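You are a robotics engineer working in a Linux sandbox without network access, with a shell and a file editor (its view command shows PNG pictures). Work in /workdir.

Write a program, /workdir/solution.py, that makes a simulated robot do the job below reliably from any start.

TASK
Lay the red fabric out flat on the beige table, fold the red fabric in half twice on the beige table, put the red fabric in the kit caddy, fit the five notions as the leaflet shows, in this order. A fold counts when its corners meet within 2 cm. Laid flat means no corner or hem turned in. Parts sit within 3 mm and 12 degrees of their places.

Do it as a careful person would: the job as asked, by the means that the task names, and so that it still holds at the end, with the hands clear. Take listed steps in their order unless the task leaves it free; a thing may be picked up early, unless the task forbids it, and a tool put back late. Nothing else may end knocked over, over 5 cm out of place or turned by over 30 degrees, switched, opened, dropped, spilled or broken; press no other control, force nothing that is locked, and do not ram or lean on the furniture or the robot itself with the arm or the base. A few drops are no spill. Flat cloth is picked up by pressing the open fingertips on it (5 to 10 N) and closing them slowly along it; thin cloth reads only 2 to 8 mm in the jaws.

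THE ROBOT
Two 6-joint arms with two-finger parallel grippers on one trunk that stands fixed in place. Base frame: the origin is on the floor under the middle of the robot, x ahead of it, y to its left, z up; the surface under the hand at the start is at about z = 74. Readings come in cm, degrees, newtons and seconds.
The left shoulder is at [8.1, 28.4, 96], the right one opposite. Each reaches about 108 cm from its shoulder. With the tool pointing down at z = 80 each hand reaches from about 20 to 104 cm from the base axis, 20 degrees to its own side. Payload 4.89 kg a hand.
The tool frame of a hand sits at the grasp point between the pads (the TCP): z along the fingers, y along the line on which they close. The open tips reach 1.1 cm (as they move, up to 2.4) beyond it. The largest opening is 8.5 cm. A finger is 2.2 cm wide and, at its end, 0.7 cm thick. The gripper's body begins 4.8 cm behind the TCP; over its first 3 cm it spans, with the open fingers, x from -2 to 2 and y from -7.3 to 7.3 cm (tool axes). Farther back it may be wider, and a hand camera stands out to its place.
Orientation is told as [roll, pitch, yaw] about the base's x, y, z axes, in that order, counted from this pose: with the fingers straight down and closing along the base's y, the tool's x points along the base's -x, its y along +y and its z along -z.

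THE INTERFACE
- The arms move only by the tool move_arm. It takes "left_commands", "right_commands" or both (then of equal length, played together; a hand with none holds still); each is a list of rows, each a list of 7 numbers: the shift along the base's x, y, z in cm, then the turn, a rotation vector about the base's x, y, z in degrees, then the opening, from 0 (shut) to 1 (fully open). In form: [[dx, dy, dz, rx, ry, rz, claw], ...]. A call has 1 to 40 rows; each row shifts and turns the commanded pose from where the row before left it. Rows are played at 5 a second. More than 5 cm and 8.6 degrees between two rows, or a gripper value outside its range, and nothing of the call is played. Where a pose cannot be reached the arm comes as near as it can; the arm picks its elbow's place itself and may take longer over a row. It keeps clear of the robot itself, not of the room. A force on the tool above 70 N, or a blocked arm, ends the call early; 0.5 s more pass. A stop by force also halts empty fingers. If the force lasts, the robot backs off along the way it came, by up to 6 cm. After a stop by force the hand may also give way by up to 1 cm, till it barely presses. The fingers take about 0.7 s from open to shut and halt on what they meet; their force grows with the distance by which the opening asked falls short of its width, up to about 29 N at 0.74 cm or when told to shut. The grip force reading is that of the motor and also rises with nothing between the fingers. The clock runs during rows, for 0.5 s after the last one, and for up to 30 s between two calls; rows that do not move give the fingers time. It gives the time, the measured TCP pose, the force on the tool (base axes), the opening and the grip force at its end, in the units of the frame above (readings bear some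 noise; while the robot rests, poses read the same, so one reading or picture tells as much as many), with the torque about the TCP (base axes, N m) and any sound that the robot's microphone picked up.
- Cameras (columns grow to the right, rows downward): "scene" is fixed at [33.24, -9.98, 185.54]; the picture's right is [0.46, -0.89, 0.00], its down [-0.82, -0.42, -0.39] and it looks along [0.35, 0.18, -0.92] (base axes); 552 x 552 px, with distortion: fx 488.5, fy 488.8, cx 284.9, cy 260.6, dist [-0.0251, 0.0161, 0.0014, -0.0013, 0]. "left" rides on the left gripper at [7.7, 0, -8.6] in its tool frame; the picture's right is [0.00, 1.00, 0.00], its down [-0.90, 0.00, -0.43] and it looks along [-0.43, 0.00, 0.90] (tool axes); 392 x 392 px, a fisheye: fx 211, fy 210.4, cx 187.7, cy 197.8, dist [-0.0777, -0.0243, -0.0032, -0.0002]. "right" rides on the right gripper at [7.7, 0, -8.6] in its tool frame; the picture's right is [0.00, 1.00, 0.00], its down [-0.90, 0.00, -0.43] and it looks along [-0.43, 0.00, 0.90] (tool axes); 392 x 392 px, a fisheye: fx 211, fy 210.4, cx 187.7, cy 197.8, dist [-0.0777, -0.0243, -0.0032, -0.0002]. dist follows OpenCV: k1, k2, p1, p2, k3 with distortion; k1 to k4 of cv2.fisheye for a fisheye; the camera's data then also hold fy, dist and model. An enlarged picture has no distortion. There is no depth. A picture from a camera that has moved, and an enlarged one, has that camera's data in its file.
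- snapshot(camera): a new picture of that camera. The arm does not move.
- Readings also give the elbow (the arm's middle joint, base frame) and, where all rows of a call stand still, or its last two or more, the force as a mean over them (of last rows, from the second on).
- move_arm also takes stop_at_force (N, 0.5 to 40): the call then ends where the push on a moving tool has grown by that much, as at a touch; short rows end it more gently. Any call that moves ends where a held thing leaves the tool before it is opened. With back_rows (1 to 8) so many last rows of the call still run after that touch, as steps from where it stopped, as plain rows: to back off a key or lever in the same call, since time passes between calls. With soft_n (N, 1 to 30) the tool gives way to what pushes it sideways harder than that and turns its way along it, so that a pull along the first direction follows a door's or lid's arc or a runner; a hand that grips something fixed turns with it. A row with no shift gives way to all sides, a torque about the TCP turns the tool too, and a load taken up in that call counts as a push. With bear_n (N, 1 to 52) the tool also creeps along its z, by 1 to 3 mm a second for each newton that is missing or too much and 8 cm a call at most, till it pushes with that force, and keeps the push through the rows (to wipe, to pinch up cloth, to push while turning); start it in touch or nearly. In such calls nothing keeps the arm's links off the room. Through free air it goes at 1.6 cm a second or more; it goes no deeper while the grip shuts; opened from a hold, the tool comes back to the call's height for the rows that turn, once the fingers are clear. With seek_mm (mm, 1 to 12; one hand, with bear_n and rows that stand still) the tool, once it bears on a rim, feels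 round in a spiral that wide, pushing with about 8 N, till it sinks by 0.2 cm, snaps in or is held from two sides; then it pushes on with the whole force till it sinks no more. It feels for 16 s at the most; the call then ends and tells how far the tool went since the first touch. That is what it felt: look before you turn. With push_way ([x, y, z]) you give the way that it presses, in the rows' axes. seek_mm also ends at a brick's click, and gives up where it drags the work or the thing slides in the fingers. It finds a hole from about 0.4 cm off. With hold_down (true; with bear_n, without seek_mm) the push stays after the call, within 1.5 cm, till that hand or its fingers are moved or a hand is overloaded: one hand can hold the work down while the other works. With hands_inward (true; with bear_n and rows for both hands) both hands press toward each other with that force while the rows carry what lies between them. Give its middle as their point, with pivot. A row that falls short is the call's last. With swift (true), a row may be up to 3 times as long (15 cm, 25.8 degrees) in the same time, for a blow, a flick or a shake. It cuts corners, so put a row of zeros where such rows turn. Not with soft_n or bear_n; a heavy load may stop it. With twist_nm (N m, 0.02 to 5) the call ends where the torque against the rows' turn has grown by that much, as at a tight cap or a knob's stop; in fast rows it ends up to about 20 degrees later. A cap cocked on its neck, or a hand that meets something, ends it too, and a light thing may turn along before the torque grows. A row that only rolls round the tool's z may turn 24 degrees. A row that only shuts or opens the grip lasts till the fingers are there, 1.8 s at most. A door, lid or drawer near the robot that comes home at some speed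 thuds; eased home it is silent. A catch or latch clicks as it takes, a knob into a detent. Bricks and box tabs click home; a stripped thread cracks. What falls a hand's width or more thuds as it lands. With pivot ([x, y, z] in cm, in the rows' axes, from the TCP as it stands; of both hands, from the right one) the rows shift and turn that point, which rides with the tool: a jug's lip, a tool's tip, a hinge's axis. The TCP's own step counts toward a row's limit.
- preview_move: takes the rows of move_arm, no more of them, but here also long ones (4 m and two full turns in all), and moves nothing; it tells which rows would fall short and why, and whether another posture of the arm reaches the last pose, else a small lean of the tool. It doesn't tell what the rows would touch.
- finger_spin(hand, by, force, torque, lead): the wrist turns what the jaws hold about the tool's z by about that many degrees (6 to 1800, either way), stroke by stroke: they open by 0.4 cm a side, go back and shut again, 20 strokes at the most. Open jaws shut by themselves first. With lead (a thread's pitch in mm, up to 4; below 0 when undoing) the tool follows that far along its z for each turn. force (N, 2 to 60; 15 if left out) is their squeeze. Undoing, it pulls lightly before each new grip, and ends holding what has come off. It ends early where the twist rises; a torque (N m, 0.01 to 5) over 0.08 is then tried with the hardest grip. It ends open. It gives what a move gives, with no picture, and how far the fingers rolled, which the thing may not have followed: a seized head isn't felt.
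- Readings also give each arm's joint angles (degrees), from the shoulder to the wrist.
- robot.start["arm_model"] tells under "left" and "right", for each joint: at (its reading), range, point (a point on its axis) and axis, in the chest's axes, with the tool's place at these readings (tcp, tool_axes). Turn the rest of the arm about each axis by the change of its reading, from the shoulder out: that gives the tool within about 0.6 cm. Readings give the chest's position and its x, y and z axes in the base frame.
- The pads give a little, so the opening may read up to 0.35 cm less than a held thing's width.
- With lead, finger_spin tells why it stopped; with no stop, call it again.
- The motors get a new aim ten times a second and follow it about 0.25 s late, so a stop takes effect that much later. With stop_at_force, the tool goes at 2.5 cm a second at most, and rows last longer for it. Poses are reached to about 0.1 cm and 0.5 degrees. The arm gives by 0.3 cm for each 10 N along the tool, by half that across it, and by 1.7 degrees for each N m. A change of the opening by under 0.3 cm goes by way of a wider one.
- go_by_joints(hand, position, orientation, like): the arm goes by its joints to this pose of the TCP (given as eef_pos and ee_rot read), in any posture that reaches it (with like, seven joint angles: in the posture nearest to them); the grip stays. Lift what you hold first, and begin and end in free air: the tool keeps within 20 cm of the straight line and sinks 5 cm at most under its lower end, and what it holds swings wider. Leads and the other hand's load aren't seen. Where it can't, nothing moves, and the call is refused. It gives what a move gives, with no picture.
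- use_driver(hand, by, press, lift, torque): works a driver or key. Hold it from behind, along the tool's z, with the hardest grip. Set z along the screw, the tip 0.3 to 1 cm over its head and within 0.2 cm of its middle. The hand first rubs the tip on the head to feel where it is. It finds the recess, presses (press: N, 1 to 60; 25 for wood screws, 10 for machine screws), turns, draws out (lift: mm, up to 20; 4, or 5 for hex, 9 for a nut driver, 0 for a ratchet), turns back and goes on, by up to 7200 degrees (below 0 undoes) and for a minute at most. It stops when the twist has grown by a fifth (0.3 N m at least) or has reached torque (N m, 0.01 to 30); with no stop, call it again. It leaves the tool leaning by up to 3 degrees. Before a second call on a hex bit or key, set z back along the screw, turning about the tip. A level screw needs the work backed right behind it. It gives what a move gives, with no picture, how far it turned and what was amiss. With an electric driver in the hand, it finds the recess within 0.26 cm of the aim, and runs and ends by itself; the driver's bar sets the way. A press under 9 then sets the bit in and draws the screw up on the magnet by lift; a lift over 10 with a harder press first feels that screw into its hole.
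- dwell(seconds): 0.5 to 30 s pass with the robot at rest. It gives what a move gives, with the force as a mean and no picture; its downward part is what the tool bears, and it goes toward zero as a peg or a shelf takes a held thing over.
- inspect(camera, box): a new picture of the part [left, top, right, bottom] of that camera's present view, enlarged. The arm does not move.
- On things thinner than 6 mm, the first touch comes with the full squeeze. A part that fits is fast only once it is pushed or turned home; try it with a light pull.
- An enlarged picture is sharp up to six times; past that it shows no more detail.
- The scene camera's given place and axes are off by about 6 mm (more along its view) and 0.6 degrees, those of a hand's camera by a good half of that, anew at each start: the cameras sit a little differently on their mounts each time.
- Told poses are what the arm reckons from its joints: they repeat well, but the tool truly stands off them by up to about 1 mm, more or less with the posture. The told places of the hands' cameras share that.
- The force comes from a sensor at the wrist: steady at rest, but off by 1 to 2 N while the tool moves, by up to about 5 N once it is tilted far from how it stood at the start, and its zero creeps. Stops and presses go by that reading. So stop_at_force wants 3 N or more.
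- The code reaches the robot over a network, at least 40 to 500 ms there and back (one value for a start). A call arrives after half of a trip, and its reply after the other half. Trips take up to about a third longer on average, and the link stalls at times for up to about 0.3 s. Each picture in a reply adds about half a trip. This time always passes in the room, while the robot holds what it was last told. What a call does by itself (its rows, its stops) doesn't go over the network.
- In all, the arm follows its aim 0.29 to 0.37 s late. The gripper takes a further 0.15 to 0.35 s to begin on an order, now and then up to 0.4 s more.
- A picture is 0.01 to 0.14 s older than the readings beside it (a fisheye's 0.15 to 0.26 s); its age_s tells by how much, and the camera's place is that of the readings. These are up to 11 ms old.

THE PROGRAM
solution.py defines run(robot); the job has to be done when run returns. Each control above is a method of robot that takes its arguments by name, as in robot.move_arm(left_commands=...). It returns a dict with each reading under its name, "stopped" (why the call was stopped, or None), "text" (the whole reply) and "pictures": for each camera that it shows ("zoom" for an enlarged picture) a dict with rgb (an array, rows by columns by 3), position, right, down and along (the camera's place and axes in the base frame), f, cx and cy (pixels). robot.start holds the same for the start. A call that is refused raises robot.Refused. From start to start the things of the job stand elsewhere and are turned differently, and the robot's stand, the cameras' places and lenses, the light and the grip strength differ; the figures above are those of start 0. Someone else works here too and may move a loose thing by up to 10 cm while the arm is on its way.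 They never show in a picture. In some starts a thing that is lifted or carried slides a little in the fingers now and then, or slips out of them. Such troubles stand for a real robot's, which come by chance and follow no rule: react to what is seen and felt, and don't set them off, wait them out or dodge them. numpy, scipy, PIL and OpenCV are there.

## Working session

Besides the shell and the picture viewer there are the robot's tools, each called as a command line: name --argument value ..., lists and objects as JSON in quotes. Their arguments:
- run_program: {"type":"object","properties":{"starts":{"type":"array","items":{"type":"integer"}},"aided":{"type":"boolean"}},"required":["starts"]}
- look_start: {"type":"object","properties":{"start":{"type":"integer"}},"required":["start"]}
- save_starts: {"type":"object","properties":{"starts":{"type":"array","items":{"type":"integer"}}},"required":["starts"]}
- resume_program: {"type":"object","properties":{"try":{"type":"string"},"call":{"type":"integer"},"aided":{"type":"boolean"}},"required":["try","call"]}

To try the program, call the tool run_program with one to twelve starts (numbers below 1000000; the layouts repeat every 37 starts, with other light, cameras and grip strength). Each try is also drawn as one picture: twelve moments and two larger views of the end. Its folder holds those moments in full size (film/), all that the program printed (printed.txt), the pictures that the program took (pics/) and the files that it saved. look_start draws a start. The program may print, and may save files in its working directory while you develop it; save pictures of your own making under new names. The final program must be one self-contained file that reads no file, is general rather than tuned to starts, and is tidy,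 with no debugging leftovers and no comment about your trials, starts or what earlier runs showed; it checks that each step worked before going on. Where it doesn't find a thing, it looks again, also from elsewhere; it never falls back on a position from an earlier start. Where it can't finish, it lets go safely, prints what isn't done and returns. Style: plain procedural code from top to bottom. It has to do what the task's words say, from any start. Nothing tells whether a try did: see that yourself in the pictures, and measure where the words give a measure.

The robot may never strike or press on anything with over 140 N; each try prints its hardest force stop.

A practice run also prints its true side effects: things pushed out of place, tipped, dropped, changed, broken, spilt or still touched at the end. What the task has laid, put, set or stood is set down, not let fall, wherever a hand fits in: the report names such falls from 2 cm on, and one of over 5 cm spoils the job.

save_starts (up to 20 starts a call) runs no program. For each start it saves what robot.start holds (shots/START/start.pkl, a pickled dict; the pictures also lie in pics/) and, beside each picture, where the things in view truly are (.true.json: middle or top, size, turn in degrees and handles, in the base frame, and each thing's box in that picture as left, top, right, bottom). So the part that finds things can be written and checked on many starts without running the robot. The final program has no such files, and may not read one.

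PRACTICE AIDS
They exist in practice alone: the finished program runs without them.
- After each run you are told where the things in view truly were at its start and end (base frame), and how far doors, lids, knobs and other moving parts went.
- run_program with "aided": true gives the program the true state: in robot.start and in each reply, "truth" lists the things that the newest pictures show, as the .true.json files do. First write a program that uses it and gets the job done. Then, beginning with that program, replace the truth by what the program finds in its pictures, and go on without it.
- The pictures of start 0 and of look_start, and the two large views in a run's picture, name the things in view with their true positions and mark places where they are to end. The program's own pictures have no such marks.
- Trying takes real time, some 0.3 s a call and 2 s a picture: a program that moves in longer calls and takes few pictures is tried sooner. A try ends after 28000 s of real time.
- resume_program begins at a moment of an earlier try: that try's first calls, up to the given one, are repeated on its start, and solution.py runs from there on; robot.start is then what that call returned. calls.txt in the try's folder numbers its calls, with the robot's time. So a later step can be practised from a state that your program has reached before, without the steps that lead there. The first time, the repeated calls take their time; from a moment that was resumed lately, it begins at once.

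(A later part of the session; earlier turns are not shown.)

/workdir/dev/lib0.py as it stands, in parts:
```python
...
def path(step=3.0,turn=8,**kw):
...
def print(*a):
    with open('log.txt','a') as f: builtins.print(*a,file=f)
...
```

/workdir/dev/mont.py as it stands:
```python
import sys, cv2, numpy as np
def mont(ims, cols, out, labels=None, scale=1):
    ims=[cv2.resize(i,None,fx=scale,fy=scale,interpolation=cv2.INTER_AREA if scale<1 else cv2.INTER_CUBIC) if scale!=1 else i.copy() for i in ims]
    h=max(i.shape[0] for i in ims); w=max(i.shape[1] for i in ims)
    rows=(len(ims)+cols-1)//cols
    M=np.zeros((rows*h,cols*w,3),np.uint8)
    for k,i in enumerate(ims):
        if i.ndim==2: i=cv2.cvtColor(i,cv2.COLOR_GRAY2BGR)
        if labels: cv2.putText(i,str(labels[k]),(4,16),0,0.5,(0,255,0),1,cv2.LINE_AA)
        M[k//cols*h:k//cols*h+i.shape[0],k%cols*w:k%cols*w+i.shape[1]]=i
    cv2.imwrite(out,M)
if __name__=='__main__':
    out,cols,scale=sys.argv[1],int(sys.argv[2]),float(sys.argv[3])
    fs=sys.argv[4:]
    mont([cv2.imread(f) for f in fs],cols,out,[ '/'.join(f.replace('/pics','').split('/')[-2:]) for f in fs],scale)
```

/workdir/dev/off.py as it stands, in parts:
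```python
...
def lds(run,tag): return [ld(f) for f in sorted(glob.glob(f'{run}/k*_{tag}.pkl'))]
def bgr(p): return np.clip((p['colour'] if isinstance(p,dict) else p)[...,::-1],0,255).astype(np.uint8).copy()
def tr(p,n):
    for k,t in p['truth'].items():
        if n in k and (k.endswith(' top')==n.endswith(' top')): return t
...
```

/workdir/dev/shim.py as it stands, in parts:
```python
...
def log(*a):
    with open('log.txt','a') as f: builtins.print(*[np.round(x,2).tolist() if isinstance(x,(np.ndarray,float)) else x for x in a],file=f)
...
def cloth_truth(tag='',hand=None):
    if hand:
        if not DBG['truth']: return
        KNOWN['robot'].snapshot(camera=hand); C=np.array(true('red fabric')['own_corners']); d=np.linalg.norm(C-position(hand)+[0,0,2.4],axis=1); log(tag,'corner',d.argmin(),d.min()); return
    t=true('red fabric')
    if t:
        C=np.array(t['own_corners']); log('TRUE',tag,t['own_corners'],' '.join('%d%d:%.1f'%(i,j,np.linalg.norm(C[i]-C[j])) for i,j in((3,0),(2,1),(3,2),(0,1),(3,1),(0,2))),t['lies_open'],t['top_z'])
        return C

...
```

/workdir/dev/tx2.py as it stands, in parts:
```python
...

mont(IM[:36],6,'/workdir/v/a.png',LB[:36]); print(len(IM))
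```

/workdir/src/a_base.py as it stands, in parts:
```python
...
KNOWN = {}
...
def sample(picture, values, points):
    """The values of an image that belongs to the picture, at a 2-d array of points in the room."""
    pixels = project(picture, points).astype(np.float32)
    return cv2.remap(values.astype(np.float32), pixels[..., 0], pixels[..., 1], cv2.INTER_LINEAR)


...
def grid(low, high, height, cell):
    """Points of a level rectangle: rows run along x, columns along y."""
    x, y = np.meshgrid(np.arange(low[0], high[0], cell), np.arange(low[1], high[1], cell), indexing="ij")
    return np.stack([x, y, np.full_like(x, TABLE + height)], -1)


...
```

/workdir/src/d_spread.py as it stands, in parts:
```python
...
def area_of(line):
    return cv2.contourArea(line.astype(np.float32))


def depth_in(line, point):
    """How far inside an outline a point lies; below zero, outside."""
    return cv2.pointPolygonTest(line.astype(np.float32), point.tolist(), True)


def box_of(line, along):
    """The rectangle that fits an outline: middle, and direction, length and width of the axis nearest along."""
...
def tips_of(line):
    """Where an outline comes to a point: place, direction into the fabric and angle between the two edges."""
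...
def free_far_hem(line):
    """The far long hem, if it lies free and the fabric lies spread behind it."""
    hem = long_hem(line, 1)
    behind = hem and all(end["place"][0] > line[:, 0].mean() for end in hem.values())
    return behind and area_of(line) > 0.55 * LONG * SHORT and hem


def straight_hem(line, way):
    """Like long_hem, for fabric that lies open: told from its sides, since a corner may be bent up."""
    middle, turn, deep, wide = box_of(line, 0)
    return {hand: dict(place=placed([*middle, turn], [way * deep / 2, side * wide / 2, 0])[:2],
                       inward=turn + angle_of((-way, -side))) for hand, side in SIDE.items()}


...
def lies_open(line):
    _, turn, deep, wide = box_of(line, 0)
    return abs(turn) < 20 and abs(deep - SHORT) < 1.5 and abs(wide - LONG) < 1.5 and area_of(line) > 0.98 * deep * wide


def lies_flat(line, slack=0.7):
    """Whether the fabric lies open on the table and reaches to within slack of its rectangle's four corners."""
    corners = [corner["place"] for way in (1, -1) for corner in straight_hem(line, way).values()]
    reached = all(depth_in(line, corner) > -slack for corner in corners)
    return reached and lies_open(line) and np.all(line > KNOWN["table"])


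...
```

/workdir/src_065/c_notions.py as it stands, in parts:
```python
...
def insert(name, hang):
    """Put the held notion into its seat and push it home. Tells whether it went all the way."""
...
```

run_program --starts '[149,150,151,152,154,156,120,124,126,127,128,130]' --aided true

```text
start 149: the program ran to its end; ended at 1740 s after 686 calls; force stops 0; side effects: none; picture: runs/072_start149/film.png
truly, at the start (base frame, cm): red fabric middle [60.2, -6.3, 76.2], its own corners [[67.5, -11.2, 74.6], [58.5, 4.8, 74.6], [62.2, -9.7, 78.7], [61.6, -21.8, 74.1]], 20% lying open; beige table top [81.5, 32.0, 74.0], turned 90.0 degrees; kit caddy top [70.3, 35.0, 75.1], turned -90.0 degrees; fabric glue pen middle [53.1, 55.3, 77.6], turned -159.0 degrees; round tape measure middle [45.8, 40.8, 75.4], turned -90.0 degrees; brass thimble middle [47.3, 64.6, 75.1], turned 3.0 degrees; pincushion middle [43.0, 26.6, 76.3], turned -43.0 degrees; chalk liner middle [48.3, 33.8, 77.3], turned 168.0 degrees; kit caddy middle [66.2, 35.0, 76.0], turned -90.0 degrees; black class mat middle [61.0, 35.0, 74.1], turned -90.0 degrees
truly, at the end (base frame, cm): red fabric middle [47.0, -7.8, 74.5], its own corners [[51.6, -14.0, 74.1], [58.3, 7.5, 74.4], [53.3, 4.4, 77.3], [36.4, -25.2, 65.0]], 28% lying open; beige table top [81.5, 32.0, 74.0], turned 90.0 degrees; kit caddy top [70.3, 34.9, 75.1], turned -90.0 degrees; fabric glue pen middle [55.6, 31.9, 78.7], turned -159.0 degrees; round tape measure middle [55.6, 37.6, 76.2], turned -90.0 degrees; brass thimble middle [55.5, 24.0, 77.3], turned 4.0 degrees; pincushion middle [55.6, 44.7, 77.1], turned -43.0 degrees; chalk liner middle [55.6, 27.9, 78.1], turned 168.0 degrees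; black class mat middle [61.0, 35.0, 74.1], turned -90.0 degrees; kit caddy middle [66.2, 35.0, 76.0], turned -90.0 degrees
EXC

start 150: the program ran to its end; ended at 1302 s after 594 calls; force stops 0; side effects: none; picture: runs/072_start150/film.png
truly, at the start (base frame, cm): red fabric middle [75.7, -6.9, 76.1], its own corners [[82.0, -12.6, 74.3], [79.8, 4.2, 74.6], [79.8, -9.5, 78.6], [69.5, -20.9, 74.1]], 20% lying open; beige table top [96.5, 27.0, 74.0], turned 90.0 degrees; kit caddy top [85.3, 30.0, 75.1], turned -90.0 degrees; fabric glue pen middle [63.1, 55.5, 77.6], turned 55.0 degrees; round tape measure middle [81.3, 8.4, 75.1], turned 39.0 degrees; brass thimble middle [69.3, 54.0, 75.1], turned 105.0 degrees; pincushion middle [60.6, 19.7, 76.3], turned -168.0 degrees; chalk liner middle [65.2, 6.6, 77.0], turned -60.0 degrees; black class mat middle [76.0, 30.0, 74.1], turned -90.0 degrees; kit caddy middle [81.2, 30.0, 76.0], turned -90.0 degrees
truly, at the end (base frame, cm): red fabric middle [85.8, 30.7, 75.5], its own corners [[77.5, 21.3, 75.8], [78.3, 20.0, 75.1], [78.3, 20.3, 75.2], [78.4, 19.9, 75.2]], 26% lying open; beige table top [96.5, 27.0, 74.0], turned 90.0 degrees; kit caddy top [85.4, 30.0, 75.1], turned -90.0 degrees; fabric glue pen middle [70.8, 27.1, 78.7], turned 55.0 degrees; round tape measure middle [70.8, 32.7, 76.2], turned 39.0 degrees; brass thimble middle [70.8, 18.9, 77.3], turned 109.0 degrees; pincushion middle [70.8, 39.8, 77.1], turned -168.0 degrees; chalk liner middle [70.8, 22.9, 78.1], turned -59.0 degrees; black class mat middle [76.0, 30.0, 74.1], turned -90.0 degrees; kit caddy middle [81.2, 30.0, 76.0], turned -90.0 degrees

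start 151: the program ran to its end; ended at 963 s after 529 calls; force stops 0; side effects: none; picture: runs/072_start151/film.png
truly, at the start (base frame, cm): red fabric middle [64.8, -15.5, 76.2], its own corners [[72.5, -21.1, 74.3], [65.8, -5.1, 74.6], [66.6, -17.4, 78.7], [63.1, -31.7, 74.1]], 21% lying open; beige table top [86.5, 22.0, 74.0], turned 90.0 degrees; kit caddy top [75.3, 25.0, 75.1], turned -90.0 degrees; fabric glue pen middle [50.3, 44.6, 75.0], turned -166.0 degrees; round tape measure middle [50.8, 30.8, 75.4], turned -90.0 degrees; brass thimble middle [52.3, 47.8, 75.1], turned 164.0 degrees; pincushion middle [50.8, 17.9, 76.3], turned -90.0 degrees; chalk liner middle [52.9, 0.9, 77.0], turned 167.0 degrees; black class mat middle [66.0, 25.0, 74.1], turned -90.0 degrees; kit caddy middle [71.2, 25.0, 76.0], turned -90.0 degrees
truly, at the end (base frame, cm): red fabric middle [75.4, 25.4, 75.5], its own corners [[68.6, 14.8, 75.6], [68.3, 14.9, 75.1], [68.2, 15.0, 75.2], [68.6, 14.4, 75.5]], 26% lying open; beige table top [86.5, 22.0, 74.0], turned 90.0 degrees; kit caddy top [75.5, 25.0, 75.1], turned -90.0 degrees; fabric glue pen middle [60.9, 22.1, 78.7], turned 57.0 degrees; round tape measure middle [60.9, 27.7, 76.2], turned -90.0 degrees; brass thimble middle [60.9, 13.9, 77.3], turned -120.0 degrees; pincushion middle [60.9, 34.8, 77.1], turned -90.0 degrees; chalk liner middle [60.9, 18.0, 78.1], turned 167.0 degrees; black class mat middle [66.0, 25.0, 74.1], turned -90.0 degrees; kit caddy middle [71.4, 25.0, 76.0], turned -90.0 degrees

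start 152: the program ran to its end; ended at 1143 s after 527 calls; force stops 0; side effects: none; picture: runs/072_start152/film.png
truly, at the start (base frame, cm): red fabric middle [63.1, -21.0, 76.4], its own corners [[69.5, -25.7, 76.4], [61.4, -12.1, 75.1], [65.5, -22.9, 78.6], [64.2, -36.8, 74.1]], 19% lying open; beige table top [91.5, 22.0, 74.0], turned 90.0 degrees; kit caddy top [80.3, 25.0, 75.1], turned -90.0 degrees; fabric glue pen middle [75.8, 43.3, 77.6], turned 174.0 degrees; round tape measure middle [53.4, 39.2, 75.4], turned 87.0 degrees; brass thimble middle [65.5, 1.5, 75.1], turned 153.0 degrees; pincushion middle [51.5, 15.3, 76.3], turned 175.0 degrees; chalk liner middle [53.1, 22.5, 77.3], turned -179.0 degrees; black class mat middle [71.0, 25.0, 74.1], turned -90.0 degrees; kit caddy middle [76.2, 25.0, 76.0], turned -90.0 degrees
truly, at the end (base frame, cm): red fabric middle [80.6, 25.4, 75.5], its own corners [[72.8, 15.2, 75.6], [73.1, 14.7, 75.2], [73.2, 14.8, 75.3], [73.4, 14.4, 75.4]], 26% lying open; beige table top [91.5, 22.0, 74.0], turned 90.0 degrees; kit caddy top [80.4, 25.0, 75.1], turned -90.0 degrees; fabric glue pen middle [65.7, 21.9, 78.7], turned 174.0 degrees; round tape measure middle [65.7, 27.7, 76.2], turned 87.0 degrees; brass thimble middle [65.7, 14.0, 77.3], turned 158.0 degrees; pincushion middle [65.7, 34.7, 77.1], turned 175.0 degrees; chalk liner middle [65.7, 17.9, 78.1], turned -178.0 degrees; black class mat middle [71.0, 25.0, 74.1], turned -90.0 degrees; kit caddy middle [76.2, 25.0, 76.0], turned -90.0 degrees

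start 154: the program ran to its end; ended at 854 s after 479 calls; force stops 0; side effects: none; picture: runs/072_start154/film.png
truly, at the start (base frame, cm): red fabric middle [68.0, -15.0, 75.9], its own corners [[73.8, -20.8, 75.3], [74.1, -4.6, 74.1], [66.1, -21.0, 78.4], [62.0, -28.2, 74.1]], 19% lying open; beige table top [86.5, 22.0, 74.0], turned 90.0 degrees; kit caddy top [75.3, 25.0, 75.1], turned -90.0 degrees; fabric glue pen middle [45.4, 23.9, 77.9], turned 149.0 degrees; round tape measure middle [59.9, 3.3, 75.1], turned 33.0 degrees; brass thimble middle [54.1, 32.2, 75.4], turned 134.0 degrees; pincushion middle [49.2, 17.5, 76.3], turned 29.0 degrees; chalk liner middle [47.7, 33.4, 77.3], turned -117.0 degrees; black class mat middle [66.0, 25.0, 74.1], turned -90.0 degrees; kit caddy middle [71.2, 25.0, 76.0], turned -90.0 degrees
truly, at the end (base frame, cm): red fabric middle [75.7, 25.0, 75.5], its own corners [[67.9, 15.6, 75.4], [68.3, 14.3, 75.1], [68.0, 15.1, 75.2], [68.5, 14.2, 75.3]], 26% lying open; beige table top [86.5, 22.0, 74.0], turned 90.0 degrees; kit caddy top [75.3, 25.0, 75.1], turned -90.0 degrees; fabric glue pen middle [60.7, 22.0, 78.7], turned 149.0 degrees; round tape measure middle [60.7, 27.7, 76.2], turned 34.0 degrees; brass thimble middle [60.7, 14.0, 77.3], turned -158.0 degrees; pincushion middle [60.7, 34.7, 77.1], turned 29.0 degrees; chalk liner middle [60.8, 17.9, 78.1], turned -117.0 degrees; black class mat middle [66.0, 25.0, 74.1], turned -90.0 degrees; kit caddy middle [71.2, 25.0, 76.0], turned -90.0 degrees

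start 156: the program ran to its end; ended at 1831 s after 848 calls; force stops 0; side effects: none; picture: runs/072_start156/film.png
truly, at the start (base frame, cm): red fabric middle [64.7, -17.1, 76.2], its own corners [[71.7, -20.7, 76.1], [62.6, -6.5, 75.9], [66.2, -20.0, 78.2], [62.7, -33.9, 74.1]], 20% lying open; beige table top [86.5, 27.0, 74.0], turned 90.0 degrees; kit caddy top [75.3, 30.0, 75.1], turned -90.0 degrees; fabric glue pen middle [57.6, 51.7, 77.6], turned 114.0 degrees; round tape measure middle [50.8, 35.8, 75.4], turned -90.0 degrees; brass thimble middle [52.3, 49.6, 75.1], turned 129.0 degrees; pincushion middle [48.6, 20.6, 76.3], turned -22.0 degrees; chalk liner middle [45.7, 44.4, 77.3], turned 100.0 degrees; kit caddy middle [71.2, 30.0, 76.0], turned -90.0 degrees; black class mat middle [66.0, 30.0, 74.1], turned -90.0 degrees
truly, at the end (base frame, cm): red fabric middle [55.4, -18.4, 74.1], its own corners [[69.3, -41.3, 74.5], [68.1, 2.4, 74.1], [42.3, 4.3, 71.7], [41.5, -40.8, 73.3]], 91% lying open; beige table top [86.5, 27.0, 74.0], turned 90.0 degrees; kit caddy top [75.7, 29.9, 75.1], turned -90.0 degrees; fabric glue pen middle [61.0, 26.9, 78.7], turned 113.0 degrees; round tape measure middle [61.0, 32.7, 76.2], turned -98.0 degrees; brass thimble middle [61.0, 19.0, 77.3], turned 135.0 degrees; pincushion middle [61.1, 39.9, 77.1], turned -22.0 degrees; chalk liner middle [61.0, 23.0, 78.1], turned 100.0 degrees; black class mat middle [66.0, 30.0, 74.1], turned -90.0 degrees; kit caddy middle [71.5, 30.0, 76.0], turned -90.0 degrees; leaflet middle [101.1, 11.4, 87.3], turned -90.0 degrees
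EXC

start 120: the program ran to its end; ended at 1773 s after 671 calls; force stops 0; side effects: none; picture: runs/072_start120/film.png
truly, at the start (base frame, cm): red fabric middle [53.2, -10.6, 76.4], its own corners [[60.4, -14.6, 75.0], [51.5, -0.4, 75.9], [52.6, -14.8, 79.1], [56.3, -26.0, 74.5]], 19% lying open; beige table top [81.5, 27.0, 74.0], turned 90.0 degrees; kit caddy top [70.3, 30.0, 75.1], turned -90.0 degrees; fabric glue pen middle [51.5, 3.9, 77.6], turned 109.0 degrees; round tape measure middle [41.2, 40.6, 75.4], turned -107.0 degrees; brass thimble middle [49.1, 28.9, 75.4], turned -84.0 degrees; pincushion middle [43.1, 22.3, 76.3], turned -18.0 degrees; chalk liner middle [60.8, 8.2, 77.0], turned 90.0 degrees; kit caddy middle [66.2, 30.0, 76.0], turned -90.0 degrees; black class mat middle [61.0, 30.0, 74.1], turned -90.0 degrees; leaflet middle [98.5, 15.0, 87.3], turned -88.0 degrees
truly, at the end (base frame, cm): red fabric middle [68.2, -17.5, 74.9], its own corners [[57.2, -37.1, 74.3], [70.2, 5.1, 76.6], [69.2, 4.3, 74.1], [68.5, -34.1, 74.1]], 34% lying open; beige table top [81.5, 27.0, 74.0], turned 90.0 degrees; kit caddy top [70.3, 30.0, 75.1], turned -90.0 degrees; fabric glue pen middle [55.7, 27.0, 78.7], turned 108.0 degrees; round tape measure middle [55.8, 32.8, 76.2], turned -106.0 degrees; brass thimble middle [55.7, 18.9, 77.3], turned 7.0 degrees; pincushion middle [55.7, 39.8, 77.1], turned -18.0 degrees; chalk liner middle [55.7, 23.0, 78.1], turned 90.0 degrees; black class mat middle [61.0, 30.0, 74.1], turned -90.0 degrees; kit caddy middle [66.2, 30.0, 76.0], turned -90.0 degrees
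EXC

start 124: the program ran to its end; ended at 894 s after 471 calls; force stops 0; side effects: none; picture: runs/072_start124/film.png
truly, at the start (base frame, cm): red fabric middle [56.7, -12.3, 76.4], its own corners [[63.1, -17.4, 76.3], [56.0, -0.3, 74.8], [60.0, -13.4, 79.8], [53.1, -27.8, 74.1]], 19% lying open; beige table top [81.5, 27.0, 74.0], turned 90.0 degrees; kit caddy top [70.3, 30.0, 75.1], turned -90.0 degrees; fabric glue pen middle [40.5, 33.5, 77.9], turned -2.0 degrees; round tape measure middle [45.1, 13.5, 75.3], turned 48.0 degrees; brass thimble middle [48.2, 30.8, 75.4], turned 158.0 degrees; pincushion middle [47.2, 37.1, 76.3], turned 103.0 degrees; chalk liner middle [58.3, 53.5, 77.0], turned -129.0 degrees; kit caddy middle [66.2, 30.0, 76.0], turned -90.0 degrees; black class mat middle [61.0, 30.0, 74.1], turned -90.0 degrees
truly, at the end (base frame, cm): red fabric middle [71.1, 30.8, 75.6], its own corners [[63.9, 20.3, 75.6], [64.1, 19.6, 75.2], [64.1, 20.0, 75.4], [64.6, 20.1, 75.6]], 25% lying open; beige table top [81.5, 27.0, 74.0], turned 90.0 degrees; kit caddy top [70.7, 29.7, 75.1], turned -91.0 degrees; fabric glue pen middle [56.1, 26.9, 78.7], turned -2.0 degrees; round tape measure middle [56.1, 32.5, 76.2], turned 49.0 degrees; brass thimble middle [56.0, 19.0, 77.3], turned 157.0 degrees; pincushion middle [56.1, 39.8, 77.1], turned 148.0 degrees; chalk liner middle [56.1, 22.7, 78.1], turned -129.0 degrees; black class mat middle [61.0, 30.0, 74.1], turned -90.0 degrees; kit caddy middle [66.6, 29.8, 76.0], turned -91.0 degrees

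start 126: the program ran to its end; ended at 977 s after 468 calls; force stops 0; side effects: none; picture: runs/072_start126/film.png
truly, at the start (base frame, cm): red fabric middle [64.2, -15.2, 76.4], its own corners [[71.9, -19.9, 74.6], [63.3, -3.8, 74.4], [65.9, -17.8, 77.8], [63.8, -30.4, 74.1]], 20% lying open; beige table top [91.5, 27.0, 74.0], turned 90.0 degrees; kit caddy top [80.3, 30.0, 75.1], turned -90.0 degrees; fabric glue pen middle [56.4, 20.7, 77.9], turned -10.0 degrees; round tape measure middle [55.8, 40.4, 75.4], turned -74.0 degrees; brass thimble middle [50.2, 33.3, 75.4], turned -89.0 degrees; pincushion middle [60.3, -2.3, 76.0], turned -180.0 degrees; chalk liner middle [59.2, 28.6, 77.3], turned -146.0 degrees; black class mat middle [71.0, 30.0, 74.1], turned -90.0 degrees; kit caddy middle [76.2, 30.0, 76.0], turned -90.0 degrees
truly, at the end (base frame, cm): red fabric middle [80.5, 30.8, 75.5], its own corners [[73.1, 20.6, 75.6], [73.3, 19.6, 75.1], [74.1, 19.7, 75.7], [73.6, 20.1, 75.7]], 25% lying open; beige table top [91.5, 27.0, 74.0], turned 90.0 degrees; kit caddy top [80.3, 30.0, 75.1], turned -90.0 degrees; fabric glue pen middle [65.6, 27.0, 78.7], turned -10.0 degrees; round tape measure middle [65.6, 32.7, 76.2], turned -75.0 degrees; brass thimble middle [65.6, 19.0, 77.3], turned -89.0 degrees; pincushion middle [65.6, 39.8, 77.1], turned 166.0 degrees; chalk liner middle [65.6, 22.9, 78.1], turned -56.0 degrees; black class mat middle [71.0, 30.0, 74.1], turned -90.0 degrees; kit caddy middle [76.2, 30.0, 76.0], turned -90.0 degrees

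start 127: the program ran to its end; ended at 2122 s after 925 calls; force stops 0; side effects: none; picture: runs/072_start127/film.png
truly, at the start (base frame, cm): red fabric middle [83.6, -15.5, 76.2], its own corners [[88.9, -21.0, 76.0], [85.4, -6.0, 74.6], [80.5, -19.4, 79.1], [75.9, -30.0, 74.1]], 20% lying open; beige table top [101.5, 22.0, 74.0], turned 90.0 degrees; kit caddy top [90.3, 25.0, 75.1], turned -90.0 degrees; fabric glue pen middle [68.6, 48.8, 77.6], turned 111.0 degrees; round tape measure middle [65.0, 9.2, 75.3], turned -61.0 degrees; brass thimble middle [65.1, 40.6, 75.3], turned 125.0 degrees; pincushion middle [65.8, 17.9, 76.3], turned -90.0 degrees; chalk liner middle [78.6, -1.6, 77.0], turned -139.0 degrees; black class mat middle [81.0, 25.0, 74.1], turned -90.0 degrees
truly, at the end (base frame, cm): red fabric middle [70.1, -20.9, 74.1], its own corners [[55.5, -43.1, 72.8], [57.4, 1.4, 71.4], [82.5, 1.5, 74.8], [83.2, -41.9, 75.0]], 86% lying open; beige table top [101.5, 22.0, 74.0], turned 90.0 degrees; kit caddy top [90.3, 25.0, 75.1], turned -90.0 degrees; fabric glue pen middle [68.6, 48.8, 77.6], turned 111.0 degrees; round tape measure middle [63.7, 30.9, 75.4], turned -60.0 degrees; brass thimble middle [65.1, 40.6, 75.3], turned 125.0 degrees; pincushion middle [65.8, 17.9, 76.3], turned -90.0 degrees; chalk liner middle [67.7, 25.1, 77.3], turned -139.0 degrees; black class mat middle [81.0, 25.0, 74.1], turned -90.0 degrees; kit caddy middle [86.2, 25.0, 76.0], turned -90.0 degrees
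Spreading the fabric anew, as a pose is out of reach.
EXC

start 128: the program ran to its end; ended at 1532 s after 747 calls; force stops 0; side effects: none; picture: runs/072_start128/film.png
truly, at the start (base frame, cm): red fabric middle [78.4, -24.2, 76.4], its own corners [[87.4, -27.1, 75.1], [73.5, -16.4, 75.6], [82.8, -26.3, 77.5], [82.9, -38.8, 74.1]], 18% lying open; beige table top [96.5, 22.0, 74.0], turned 90.0 degrees; kit caddy top [85.3, 25.0, 75.1], turned -90.0 degrees; fabric glue pen middle [57.5, 11.3, 77.9], turned 66.0 degrees; round tape measure middle [57.6, 31.3, 75.4], turned -57.0 degrees; brass thimble middle [59.0, 53.5, 75.1], turned 107.0 degrees; pincushion middle [69.3, -4.4, 76.0], turned 141.0 degrees; chalk liner middle [61.6, 18.0, 77.3], turned -96.0 degrees; black class mat middle [76.0, 25.0, 74.1], turned -90.0 degrees; kit caddy middle [81.2, 25.0, 76.0], turned -90.0 degrees
truly, at the end (base frame, cm): red fabric middle [86.0, 25.8, 75.5], its own corners [[78.7, 15.2, 75.3], [78.4, 15.2, 75.3], [77.8, 16.7, 76.3], [78.5, 15.0, 75.1]], 26% lying open; beige table top [96.5, 22.0, 74.0], turned 90.0 degrees; kit caddy top [85.4, 25.0, 75.1], turned -90.0 degrees; fabric glue pen middle [70.8, 22.0, 78.7], turned 65.0 degrees; round tape measure middle [70.7, 27.7, 76.2], turned -56.0 degrees; brass thimble middle [70.8, 13.9, 77.3], turned 116.0 degrees; pincushion middle [70.8, 34.8, 77.1], turned 142.0 degrees; chalk liner middle [70.7, 17.9, 78.1], turned -97.0 degrees; black class mat middle [76.0, 25.0, 74.1], turned -90.0 degrees; kit caddy middle [81.2, 25.0, 76.0], turned -90.0 degrees

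start 130: the program ran to its end; ended at 916 s after 499 calls; force stops 0; side effects: none; picture: runs/072_start130/film.png
truly, at the start (base frame, cm): red fabric middle [67.3, -19.6, 76.2], its own corners [[74.5, -24.1, 75.7], [63.4, -9.4, 75.4], [68.3, -22.7, 78.7], [67.7, -35.6, 74.1]], 19% lying open; beige table top [86.5, 22.0, 74.0], turned 90.0 degrees; kit caddy top [75.3, 25.0, 75.1], turned -90.0 degrees; fabric glue pen middle [47.7, 25.4, 77.9], turned 9.0 degrees; round tape measure middle [59.5, 1.3, 75.1], turned -128.0 degrees; brass thimble middle [44.4, 18.9, 75.3], turned 121.0 degrees; pincushion middle [53.5, 44.7, 76.0], turned -54.0 degrees; chalk liner middle [47.9, 31.5, 77.3], turned -148.0 degrees; black class mat middle [66.0, 25.0, 74.1], turned -90.0 degrees; kit caddy middle [71.2, 25.0, 76.0], turned -90.0 degrees
truly, at the end (base frame, cm): red fabric middle [75.6, 25.6, 75.5], its own corners [[68.1, 15.9, 76.5], [68.4, 14.8, 75.1], [68.3, 15.0, 75.2], [68.2, 15.0, 75.7]], 26% lying open; beige table top [86.5, 22.0, 74.0], turned 90.0 degrees; kit caddy top [75.4, 25.0, 75.1], turned -90.0 degrees; fabric glue pen middle [60.6, 21.9, 78.7], turned 10.0 degrees; round tape measure middle [60.6, 27.7, 76.2], turned -128.0 degrees; brass thimble middle [60.6, 13.9, 77.3], turned 112.0 degrees; pincushion middle [60.6, 34.8, 77.1], turned -55.0 degrees; chalk liner middle [60.6, 17.8, 78.1], turned -148.0 degrees; black class mat middle [66.0, 25.0, 74.1], turned -90.0 degrees; kit caddy middle [71.2, 25.0, 76.0], turned -90.0 degrees
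```

```bash
cd /workdir; cat > dev/sm.py <<'E'
import glob,re,sys
for fn in sorted(glob.glob('/workdir/runs/%s*/log.txt'%sys.argv[1])):
    s=fn.split('/')[3][9:]+':'
    for l in open(fn):
        if l.startswith('real'): s+=' real%.0f'%float(l.split()[1])
        if not l.startswith('> '): continue
        n=l.split()[1]; r=l.split('->')[1].strip(); ok=not r.startswith(('False','0 ','None')) and r!='0'; t=re.search(r' t(\d+)',l)
        if n=='pinch': s+='P' if ok else 'p'
        elif n=='catch_lowest_corner': s+='C' if ok else 'c'
        elif n=='hang_between_hands': s+=(('H' if ' 45 ->' in l else 'D')+'%.0f'%float(r.split()[0]))
        elif n=='spread_fabric': s+='\n     FLAT@%s '%t.group(1)
        elif n=='scoop': s+='S' if ok else 's'
        elif n=='has_size' and not ok:
            v=eval(r[6:]); k=l.split('->')[0].split()[-1]
            if not(k=='1' and v[2]<420): s+=' size%s'%v[0]
        elif n=='corner_offset': s+=' '+re.sub(r'(\d\.\d)\d(?!, \[)',r'\1',r).replace(' ','')
        elif n=='corner_drag': s+=' d'+re.sub(r'(\d\.\d)\d',r'\1',r).replace(' ','')
    print(s)
E
python dev/sm.py 072
```

```text
120:PCD49CD49PH41
     FLAT@451  size[46.35, 29.82]
     FLAT@569 S d0.0[0.2,-0.0] d-0.4[-0.4,0.0] [-1.1,-0.5][0.96,[-0.4,-1.1]] None[0.65,[-1.2,3.0]]PCD46CD45CD44CD43CD44CD44PCD46CD44CD44 real3833
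124:pPCD49CD49PH43
     FLAT@394 S d-0.2[-0.3,0.2] d-0.1[-0.0,0.0] [-0.6,-0.4][0.97,[0.0,-0.5]] [-1.0,0.2][0.98,[-0.4,0.6]]S [-0.3,-0.6][0.99,[-0.4,-0.4]]S [0.0,0.6][0.99,[0.0,0.5]] real1603
126:PCD49CD49PH42
     FLAT@408 S d0.1[0.2,0.1] d-0.4[-0.2,-0.0] [-1.2,-0.0][0.99,[-0.5,-0.0]] [-0.4,0.4][0.98,[-0.0,0.7]]S [-0.2,-0.6][0.99,[-0.0,-0.6]]S [0.1,0.7][0.98,[0.2,0.8]] real1586
127:PCD49CD49PH40CD49pPCD49CD49PH40CD45CD49PH40PPH41PPH41PPH41PPH42PPH41PPH41PPH41PPH41PPH41PPH42 real4417
128:PCD49CD49PH40
     FLAT@341 S d-0.0[-0.2,-0.0] d-0.1[-0.1,-0.0] [-0.6,-0.7][0.97,[-0.2,-1.1]] [-1.2,0.3][0.98,[-0.9,-0.0]]S [0.0,-1.2][0.98,[-0.1,-1.3]]S size[23.79, 16.82] size[23.79, 16.82]PPCD49CD49PH43p
     FLAT@1058 S d0.0[0.1,-0.2] d-0.3[-0.3,0.0] [-0.6,-0.3][0.99,[0.0,-0.6]] [-0.3,0.2][0.96,[0.1,0.2]]S [0.0,-1.3][0.98,[-0.1,-1.6]]S [0.0,1.2][0.97,[0.0,1.4]] real2862
130:PCD49CD49PH41CD49PH40
     FLAT@453 S d-0.4[-0.3,0.2] d-0.0[-0.2,0.0] [-0.6,-0.3][0.97,[0.0,-0.3]] [-0.4,-0.1][0.99,[-0.0,0.2]]S [-0.2,-1.1][0.99,[-0.3,-0.9]]S [0.3,0.9][0.99,[0.7,1.0]] real1684
149:PCD49CD49PH41
     FLAT@388 S d-0.4[-0.2,0.1] d-0.3[-0.5,0.4] size[47.9, 15.71]PcCD48PH43CD49PH41
     FLAT@953 s size[46.65, 30.87]
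     FLAT@1109 S d-0.3[-0.2,-0.1] d-0.0[-0.0,-0.0] size[47.38, 15.86]PCD49CD49PH40 real3394
150:PCD49CD49PH41CD49PH40CD49PH40
     FLAT@726 S d-0.0[-0.3,0.1] d-0.2[-0.3,-0.1] [-0.3,-0.3][0.97,[0.1,-0.4]] [-0.4,0.1][0.99,[0.0,0.5]]S [0.0,-1.3][0.99,[0.1,-1.2]]S [-0.0,1.1][0.98,[-0.1,1.2]] real2308
151:PCD49CD49PH43
     FLAT@391 S d-0.4[-0.5,-0.3] d-0.4[-0.6,-0.0] [-0.4,-0.3][0.97,[0.1,-0.1]] [-0.6,0.3][0.99,[0.1,0.7]]S [-0.3,-0.3][0.99,[-0.3,-0.1]]S [0.9,0.4][0.98,[0.9,0.3]] real1595
152:PCD49CD49PH40CD49PH41
     FLAT@553 S d-0.1[-0.2,0.1] d0.0[-0.1,-0.2] [-0.8,-0.2][0.98,[0.0,-0.3]] [-0.7,0.4][0.96,[-0.2,0.7]]S [-0.1,-0.8][0.99,[-0.1,-0.1]]S [0.2,0.7][0.98,[0.3,0.6]] real1996
154:PCD49CD49PH41
     FLAT@360 S d0.0[-0.0,0.2] d-0.5[-0.4,0.1] [-0.7,-0.4][0.96,[-0.0,-0.6]] [-0.9,0.2][0.98,[-0.2,0.1]]S [0.2,-1.0][0.99,[-0.3,-0.8]]S [-0.3,1.0][0.94,[0.2,1.2]] real1517
156:PCD49CD49PH42PpCD49PH40CD49PH40CD49PH40PpCD49PH41CD49PH40CD49PH41PPH43P real3624
```

```bash
cd /workdir && python dev/st.py 072 | cut -c1-200
```

```text
072:120 F1 L-0.4,-0.9 R-1.1, 2.9 > L-0.4,-1.0 R-1.1, 2.9
072:124 F1 L 0.1,-0.7 R-0.4, 0.7 > L 0.0,-0.7 R-0.4, 0.6 |F2 0.9>  0.0,-0.6 -0.7,-0.5 -0.1,-0.6 =0.9 |turn 1.1 |tray 1.0>  0.0,-0.4 -0.5,-0.5  0.2,-0.7 =0.9
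072:126 F1 L-0.8,-0.2 R-0.1, 0.6 > L-0.8,-0.2 R 0.0, 0.6 |F2 0.9> -0.8, 0.0 -0.6,-0.3 -0.2,-0.6 =0.9 |turn 1.1 |tray 1.2> -0.8,-0.1 -0.3,-0.5  0.1,-1.0 =1.3
072:128 F1 L-0.3,-0.8 R-0.9,-0.2 > L-0.3,-0.8 R-0.9,-0.2 |F2 1.8> -0.3,-0.7 -1.2, 0.1  0.1,-1.2 =1.8 |turn 1.8 |tray 2.4>  0.1,-1.5 -0.4,-0.4  1.0,-1.3 =2.4
072:128 F1 L-0.3,-0.4 R-0.4, 0.1 > L-0.2,-0.4 R 0.0,-0.2 |F2 2.2> -0.2,-0.2 -0.2, 0.2  0.3,-1.3 =2.0 |turn 2.1 |tray 2.3> -0.2,-0.2  0.1,-0.2  0.7,-1.7 =2.2
072:130 F1 L-0.2,-0.4 R-0.3, 1.4 > L-0.1,-0.3 R 0.1,-0.2 |F2 1.5> -0.2,-0.1 -0.3, 0.1 -0.1,-0.7 =1.5 |turn 1.7 |tray 1.9>  0.1,-0.2  0.2,-0.2  0.3,-1.1 =1.8
072:149 F1 L-0.5,-1.3 R-0.9, 0.1 > L-0.5,-1.3 R-0.9, 0.0
072:149 F1 L-0.3,-0.8 R-1.1, 0.9 > L-0.3,-0.6 R-1.1, 0.9
072:150 F1 L 0.1,-0.9 R-0.1, 1.0 > L 0.1,-0.6 R-0.2, 0.0 |F2 1.6>  0.1,-0.5  0.0, 0.2  0.6,-1.1 =1.5 |turn 1.7 |tray 1.7>  0.0,-0.3 -0.1, 0.1  0.8,-1.3 =1.8
072:151 F1 L 0.2,-0.5 R 0.3, 0.7 > L 0.1,-0.5 R 0.3, 0.7 |F2 0.8>  0.1,-0.4  0.0, 0.3 -0.2, 0.2 =0.7 |turn 0.7 |tray 0.9>  0.0,-0.1 -0.3, 0.5 -0.3, 0.1 =0.8
072:152 F1 L 0.1,-0.2 R-0.1, 0.8 > L 0.1,-0.2 R 0.0, 0.6 |F2 0.7>  0.1,-0.2 -0.3, 0.3  0.0,-0.2 =0.7 |turn 0.7 |tray 1.0> -0.2,-0.1 -0.4, 0.2  0.2,-0.6 =1.0
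072:154 F1 L 0.1,-0.9 R-0.1,-0.2 > L 0.1,-0.8 R-0.2,-0.1 |F2 1.3>  0.0,-0.6 -0.6, 0.3  0.0,-0.9 =1.3 |turn 1.3 |tray 1.7>  0.3,-0.8 -0.2, 0.1  0.4,-1.3 =1.5
```

```bash
cd /workdir && cat > dev/fv.py <<'E'
from off import *
# fv.py cols run:lo:hi ...  top views of the fabric looks with tips
ims=[];lab=[]
for a in sys.argv[2:]:
    r,lo,hi=a.split(':')
    for p in sorted(lds('/workdir/runs/'+r,'fab'),key=lambda p:p['call'])[int(lo):int(hi) or None]:
        KNOWN['table']=T=np.array(p['known']['table']); pts=grid(T+(-6,-2),T+(40,62),0.3,0.2); im=bgr(sample(p,p['rgb'],pts)); l=p['line']; s=''
        px=lambda q:(int((q[1]-T[1]+2)*5),int((q[0]-T[0]+6)*5))
        if l is not None:
            for t in tips_of(l):
                if t['angle']<135: cv2.putText(im,'%.0f'%t['angle'],px(t['place']),0,.35,(255,0,0))
            s='%.0f%s%s%s'%(area_of(l),' F'*bool(free_far_hem(l)),' O'*int(lies_open(l)),' flat'*int(lies_flat(l)))
        if p['truth']:
            for i,c in enumerate(tr(p,'red fabric')['own_corners']): cv2.circle(im,px(c),3,(0,160,0),-1); cv2.putText(im,str(i),px(np.array(c)+(3,1,0)),0,.4,(0,120,0))
        ims.append(im); lab.append('#%d %s'%(p['call'],s))
mont(ims,int(sys.argv[1]),'/workdir/v/a.png',lab)
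E
python dev/fv.py 4 072_start127:1:17
```

```text
(no output)
```

View /workdir/v/a.png

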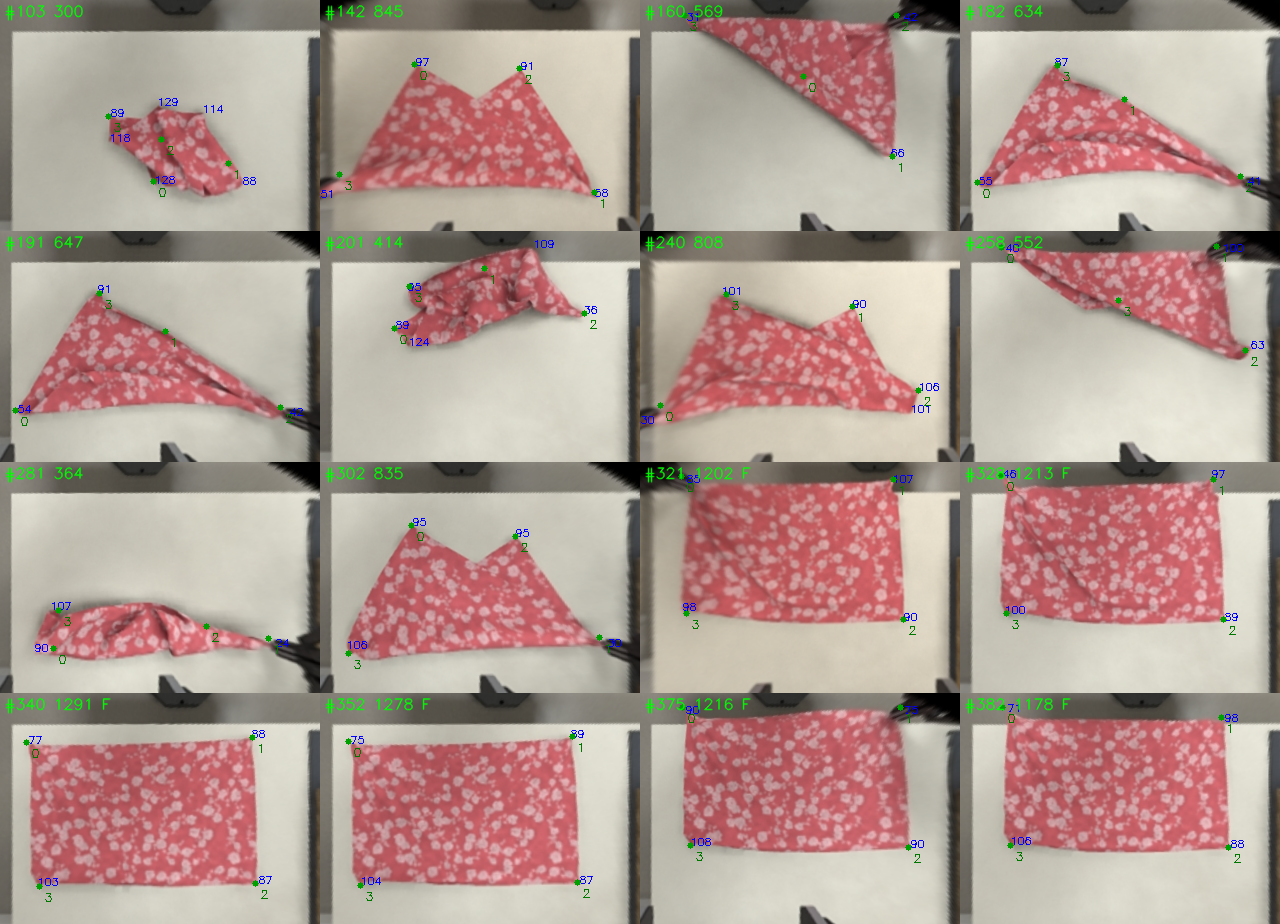

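```bash
cd /workdir && cat > /tmp/q.py <<'E'
import sys; sys.path.insert(0,'/workdir/dev')
from off import *
for r in sorted(glob.glob('/workdir/runs/072_*')):
  n=0
  for p in sorted(lds(r,'fab'),key=lambda p:p['call']):
    l=p['line']
    if l is None: continue
    KNOWN['table']=T=np.array(p['known']['table'])
    if area_of(l)>1150 and l[:,0].min()>T[0]+.3:
        n+=1
        if n>5: continue
        _,t,d,w=box_of(l,0); f=tr(p,'red fabric'); C=np.array(f['own_corners']); cs=[depth_in(l,c['place']) for way in (1,-1) for c in straight_hem(l,way).values()]
        if not lies_flat(l) or n==1: print(r[-3:],p['call'],p['hand'][0],'%.0f %.1f %.1f fill %.3f'%(t,d,w,area_of(l)/d/w),np.round(cs,1),int(lies_open(l)),int(lies_flat(l)),f['lies_open'],(C[np.argsort(-C[:,0]),2]-74).round(1),'%.1f'%(np.sort(C[:,0])@[-.5,-.5,.5,.5]))
E
python /tmp/q.py; python dev/fv.py 5 072_start156:1:26
```

```text
120 175 r 1 29.1 45.3 fill 1.016 [-0.1 -0.4  0.1 -0. ] 1 1 0.99 [0.1 0.3 0.1 0.6] 29.4
124 171 r 0 29.1 45.2 fill 1.015 [-0.1 -0.3  0.1 -0.1] 1 1 1.0 [0.3 0.1 0.8 0.1] 29.5
126 161 r 0 29.1 45.3 fill 1.016 [-0.  -0.4  0.1 -0. ] 1 1 1.0 [0.1 0.1 0.3 0.1] 29.5
127 340 r 1 28.4 45.0 fill 1.011 [ 0.3 -1.1 -0.4  0.2] 0 0 0.96 [0.7 1.  0.1 0.1] 29.0
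127 352 r 1 28.3 44.9 fill 1.008 [ 0.3 -1.2 -0.7  0.2] 0 0 0.96 [0.8 0.9 0.1 0.1] 28.9
127 394 r 1 28.5 45.1 fill 1.010 [ 0.2 -1.2 -0.4  0.2] 0 0 0.97 [0.9 1.1 0.1 0.1] 28.8
127 406 r 1 28.3 45.1 fill 1.010 [ 0.2 -1.3 -0.5  0.2] 0 0 0.96 [0.9 1.  0.1 0.1] 28.6
127 448 r 1 28.3 45.0 fill 1.016 [ 0.2 -0.9 -0.5  0.1] 0 0 0.96 [1.  0.8 0.1 0.1] 28.9
128 161 r 1 29.4 45.2 fill 1.014 [-0.2 -0.5  0.3  0.1] 1 1 0.99 [0.1 0.1 0.1 1. ] 29.1
128 378 r 3 28.9 45.5 fill 1.013 [-0.2 -1.2 -0.1 -0.2] 1 0 0.99 [0.1 0.1 0.1 0.1] 28.0
128 397 r 2 29.0 45.6 fill 1.011 [-0.3 -1.3 -0.  -0.2] 1 0 0.99 [0.1 0.1 0.1 0.1] 28.1
128 409 r 2 28.8 45.4 fill 1.013 [-0.1 -1.  -0.  -0.3] 1 0 0.98 [0.1 0.1 0.1 0.1] 28.0
130 200 r 0 29.3 45.5 fill 1.013 [-0.3 -0.2  0.2 -0.1] 1 1 0.99 [0.1 0.1 0.6 0.3] 29.5
149 145 r 0 29.5 45.8 fill 1.015 [-0.1 -0.6  0.4  0.2] 1 1 1.0 [0.1 0.1 1.2 0.5] 29.2
150 283 r -0 29.3 45.2 fill 1.016 [ 0.  -0.1  0.4  0. ] 1 1 0.99 [0.1 0.6 1.6 0.1] 29.3
151 162 r 0 29.5 45.8 fill 1.017 [-0.2 -0.2  0.3 -0.1] 1 1 1.0 [0.1 0.1 0.2 0.5] 29.5
152 206 r 0 29.2 45.3 fill 1.017 [ 0.  -0.1  0.2  0.2] 1 1 1.0 [0.1 0.4 0.4 0.4] 29.5
154 161 r 1 28.8 44.7 fill 1.016 [-0.1 -0.5  0.1  0.1] 1 1 0.99 [0.1 0.1 0.1 0.4] 29.2
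156 144 r -2 29.3 45.5 fill 1.016 [-0.9 -0.4 -0.   0.1] 1 0 0.99 [0.1 0.1 0.1 1.8] 27.7
156 148 l -2 29.0 45.2 fill 1.014 [-1.  -0.4  0.1  0.4] 1 0 0.99 [0.1 0.1 0.1 1.8] 27.7
156 166 r -3 29.4 45.7 fill 1.013 [-1.5 -0.4  0.   0.2] 1 0 1.0 [0.1 0.1 0.1 0.9] 27.9
156 170 l -3 29.1 45.2 fill 1.011 [-1.6 -0.4  0.1  0.4] 1 0 1.0 [0.1 0.1 0.1 0.9] 27.9
156 181 r -3 29.5 45.7 fill 1.013 [-1.6 -0.3  0.1  0.2] 1 0 1.0 [0.1 0.1 0.1 0.9] 28.1
```

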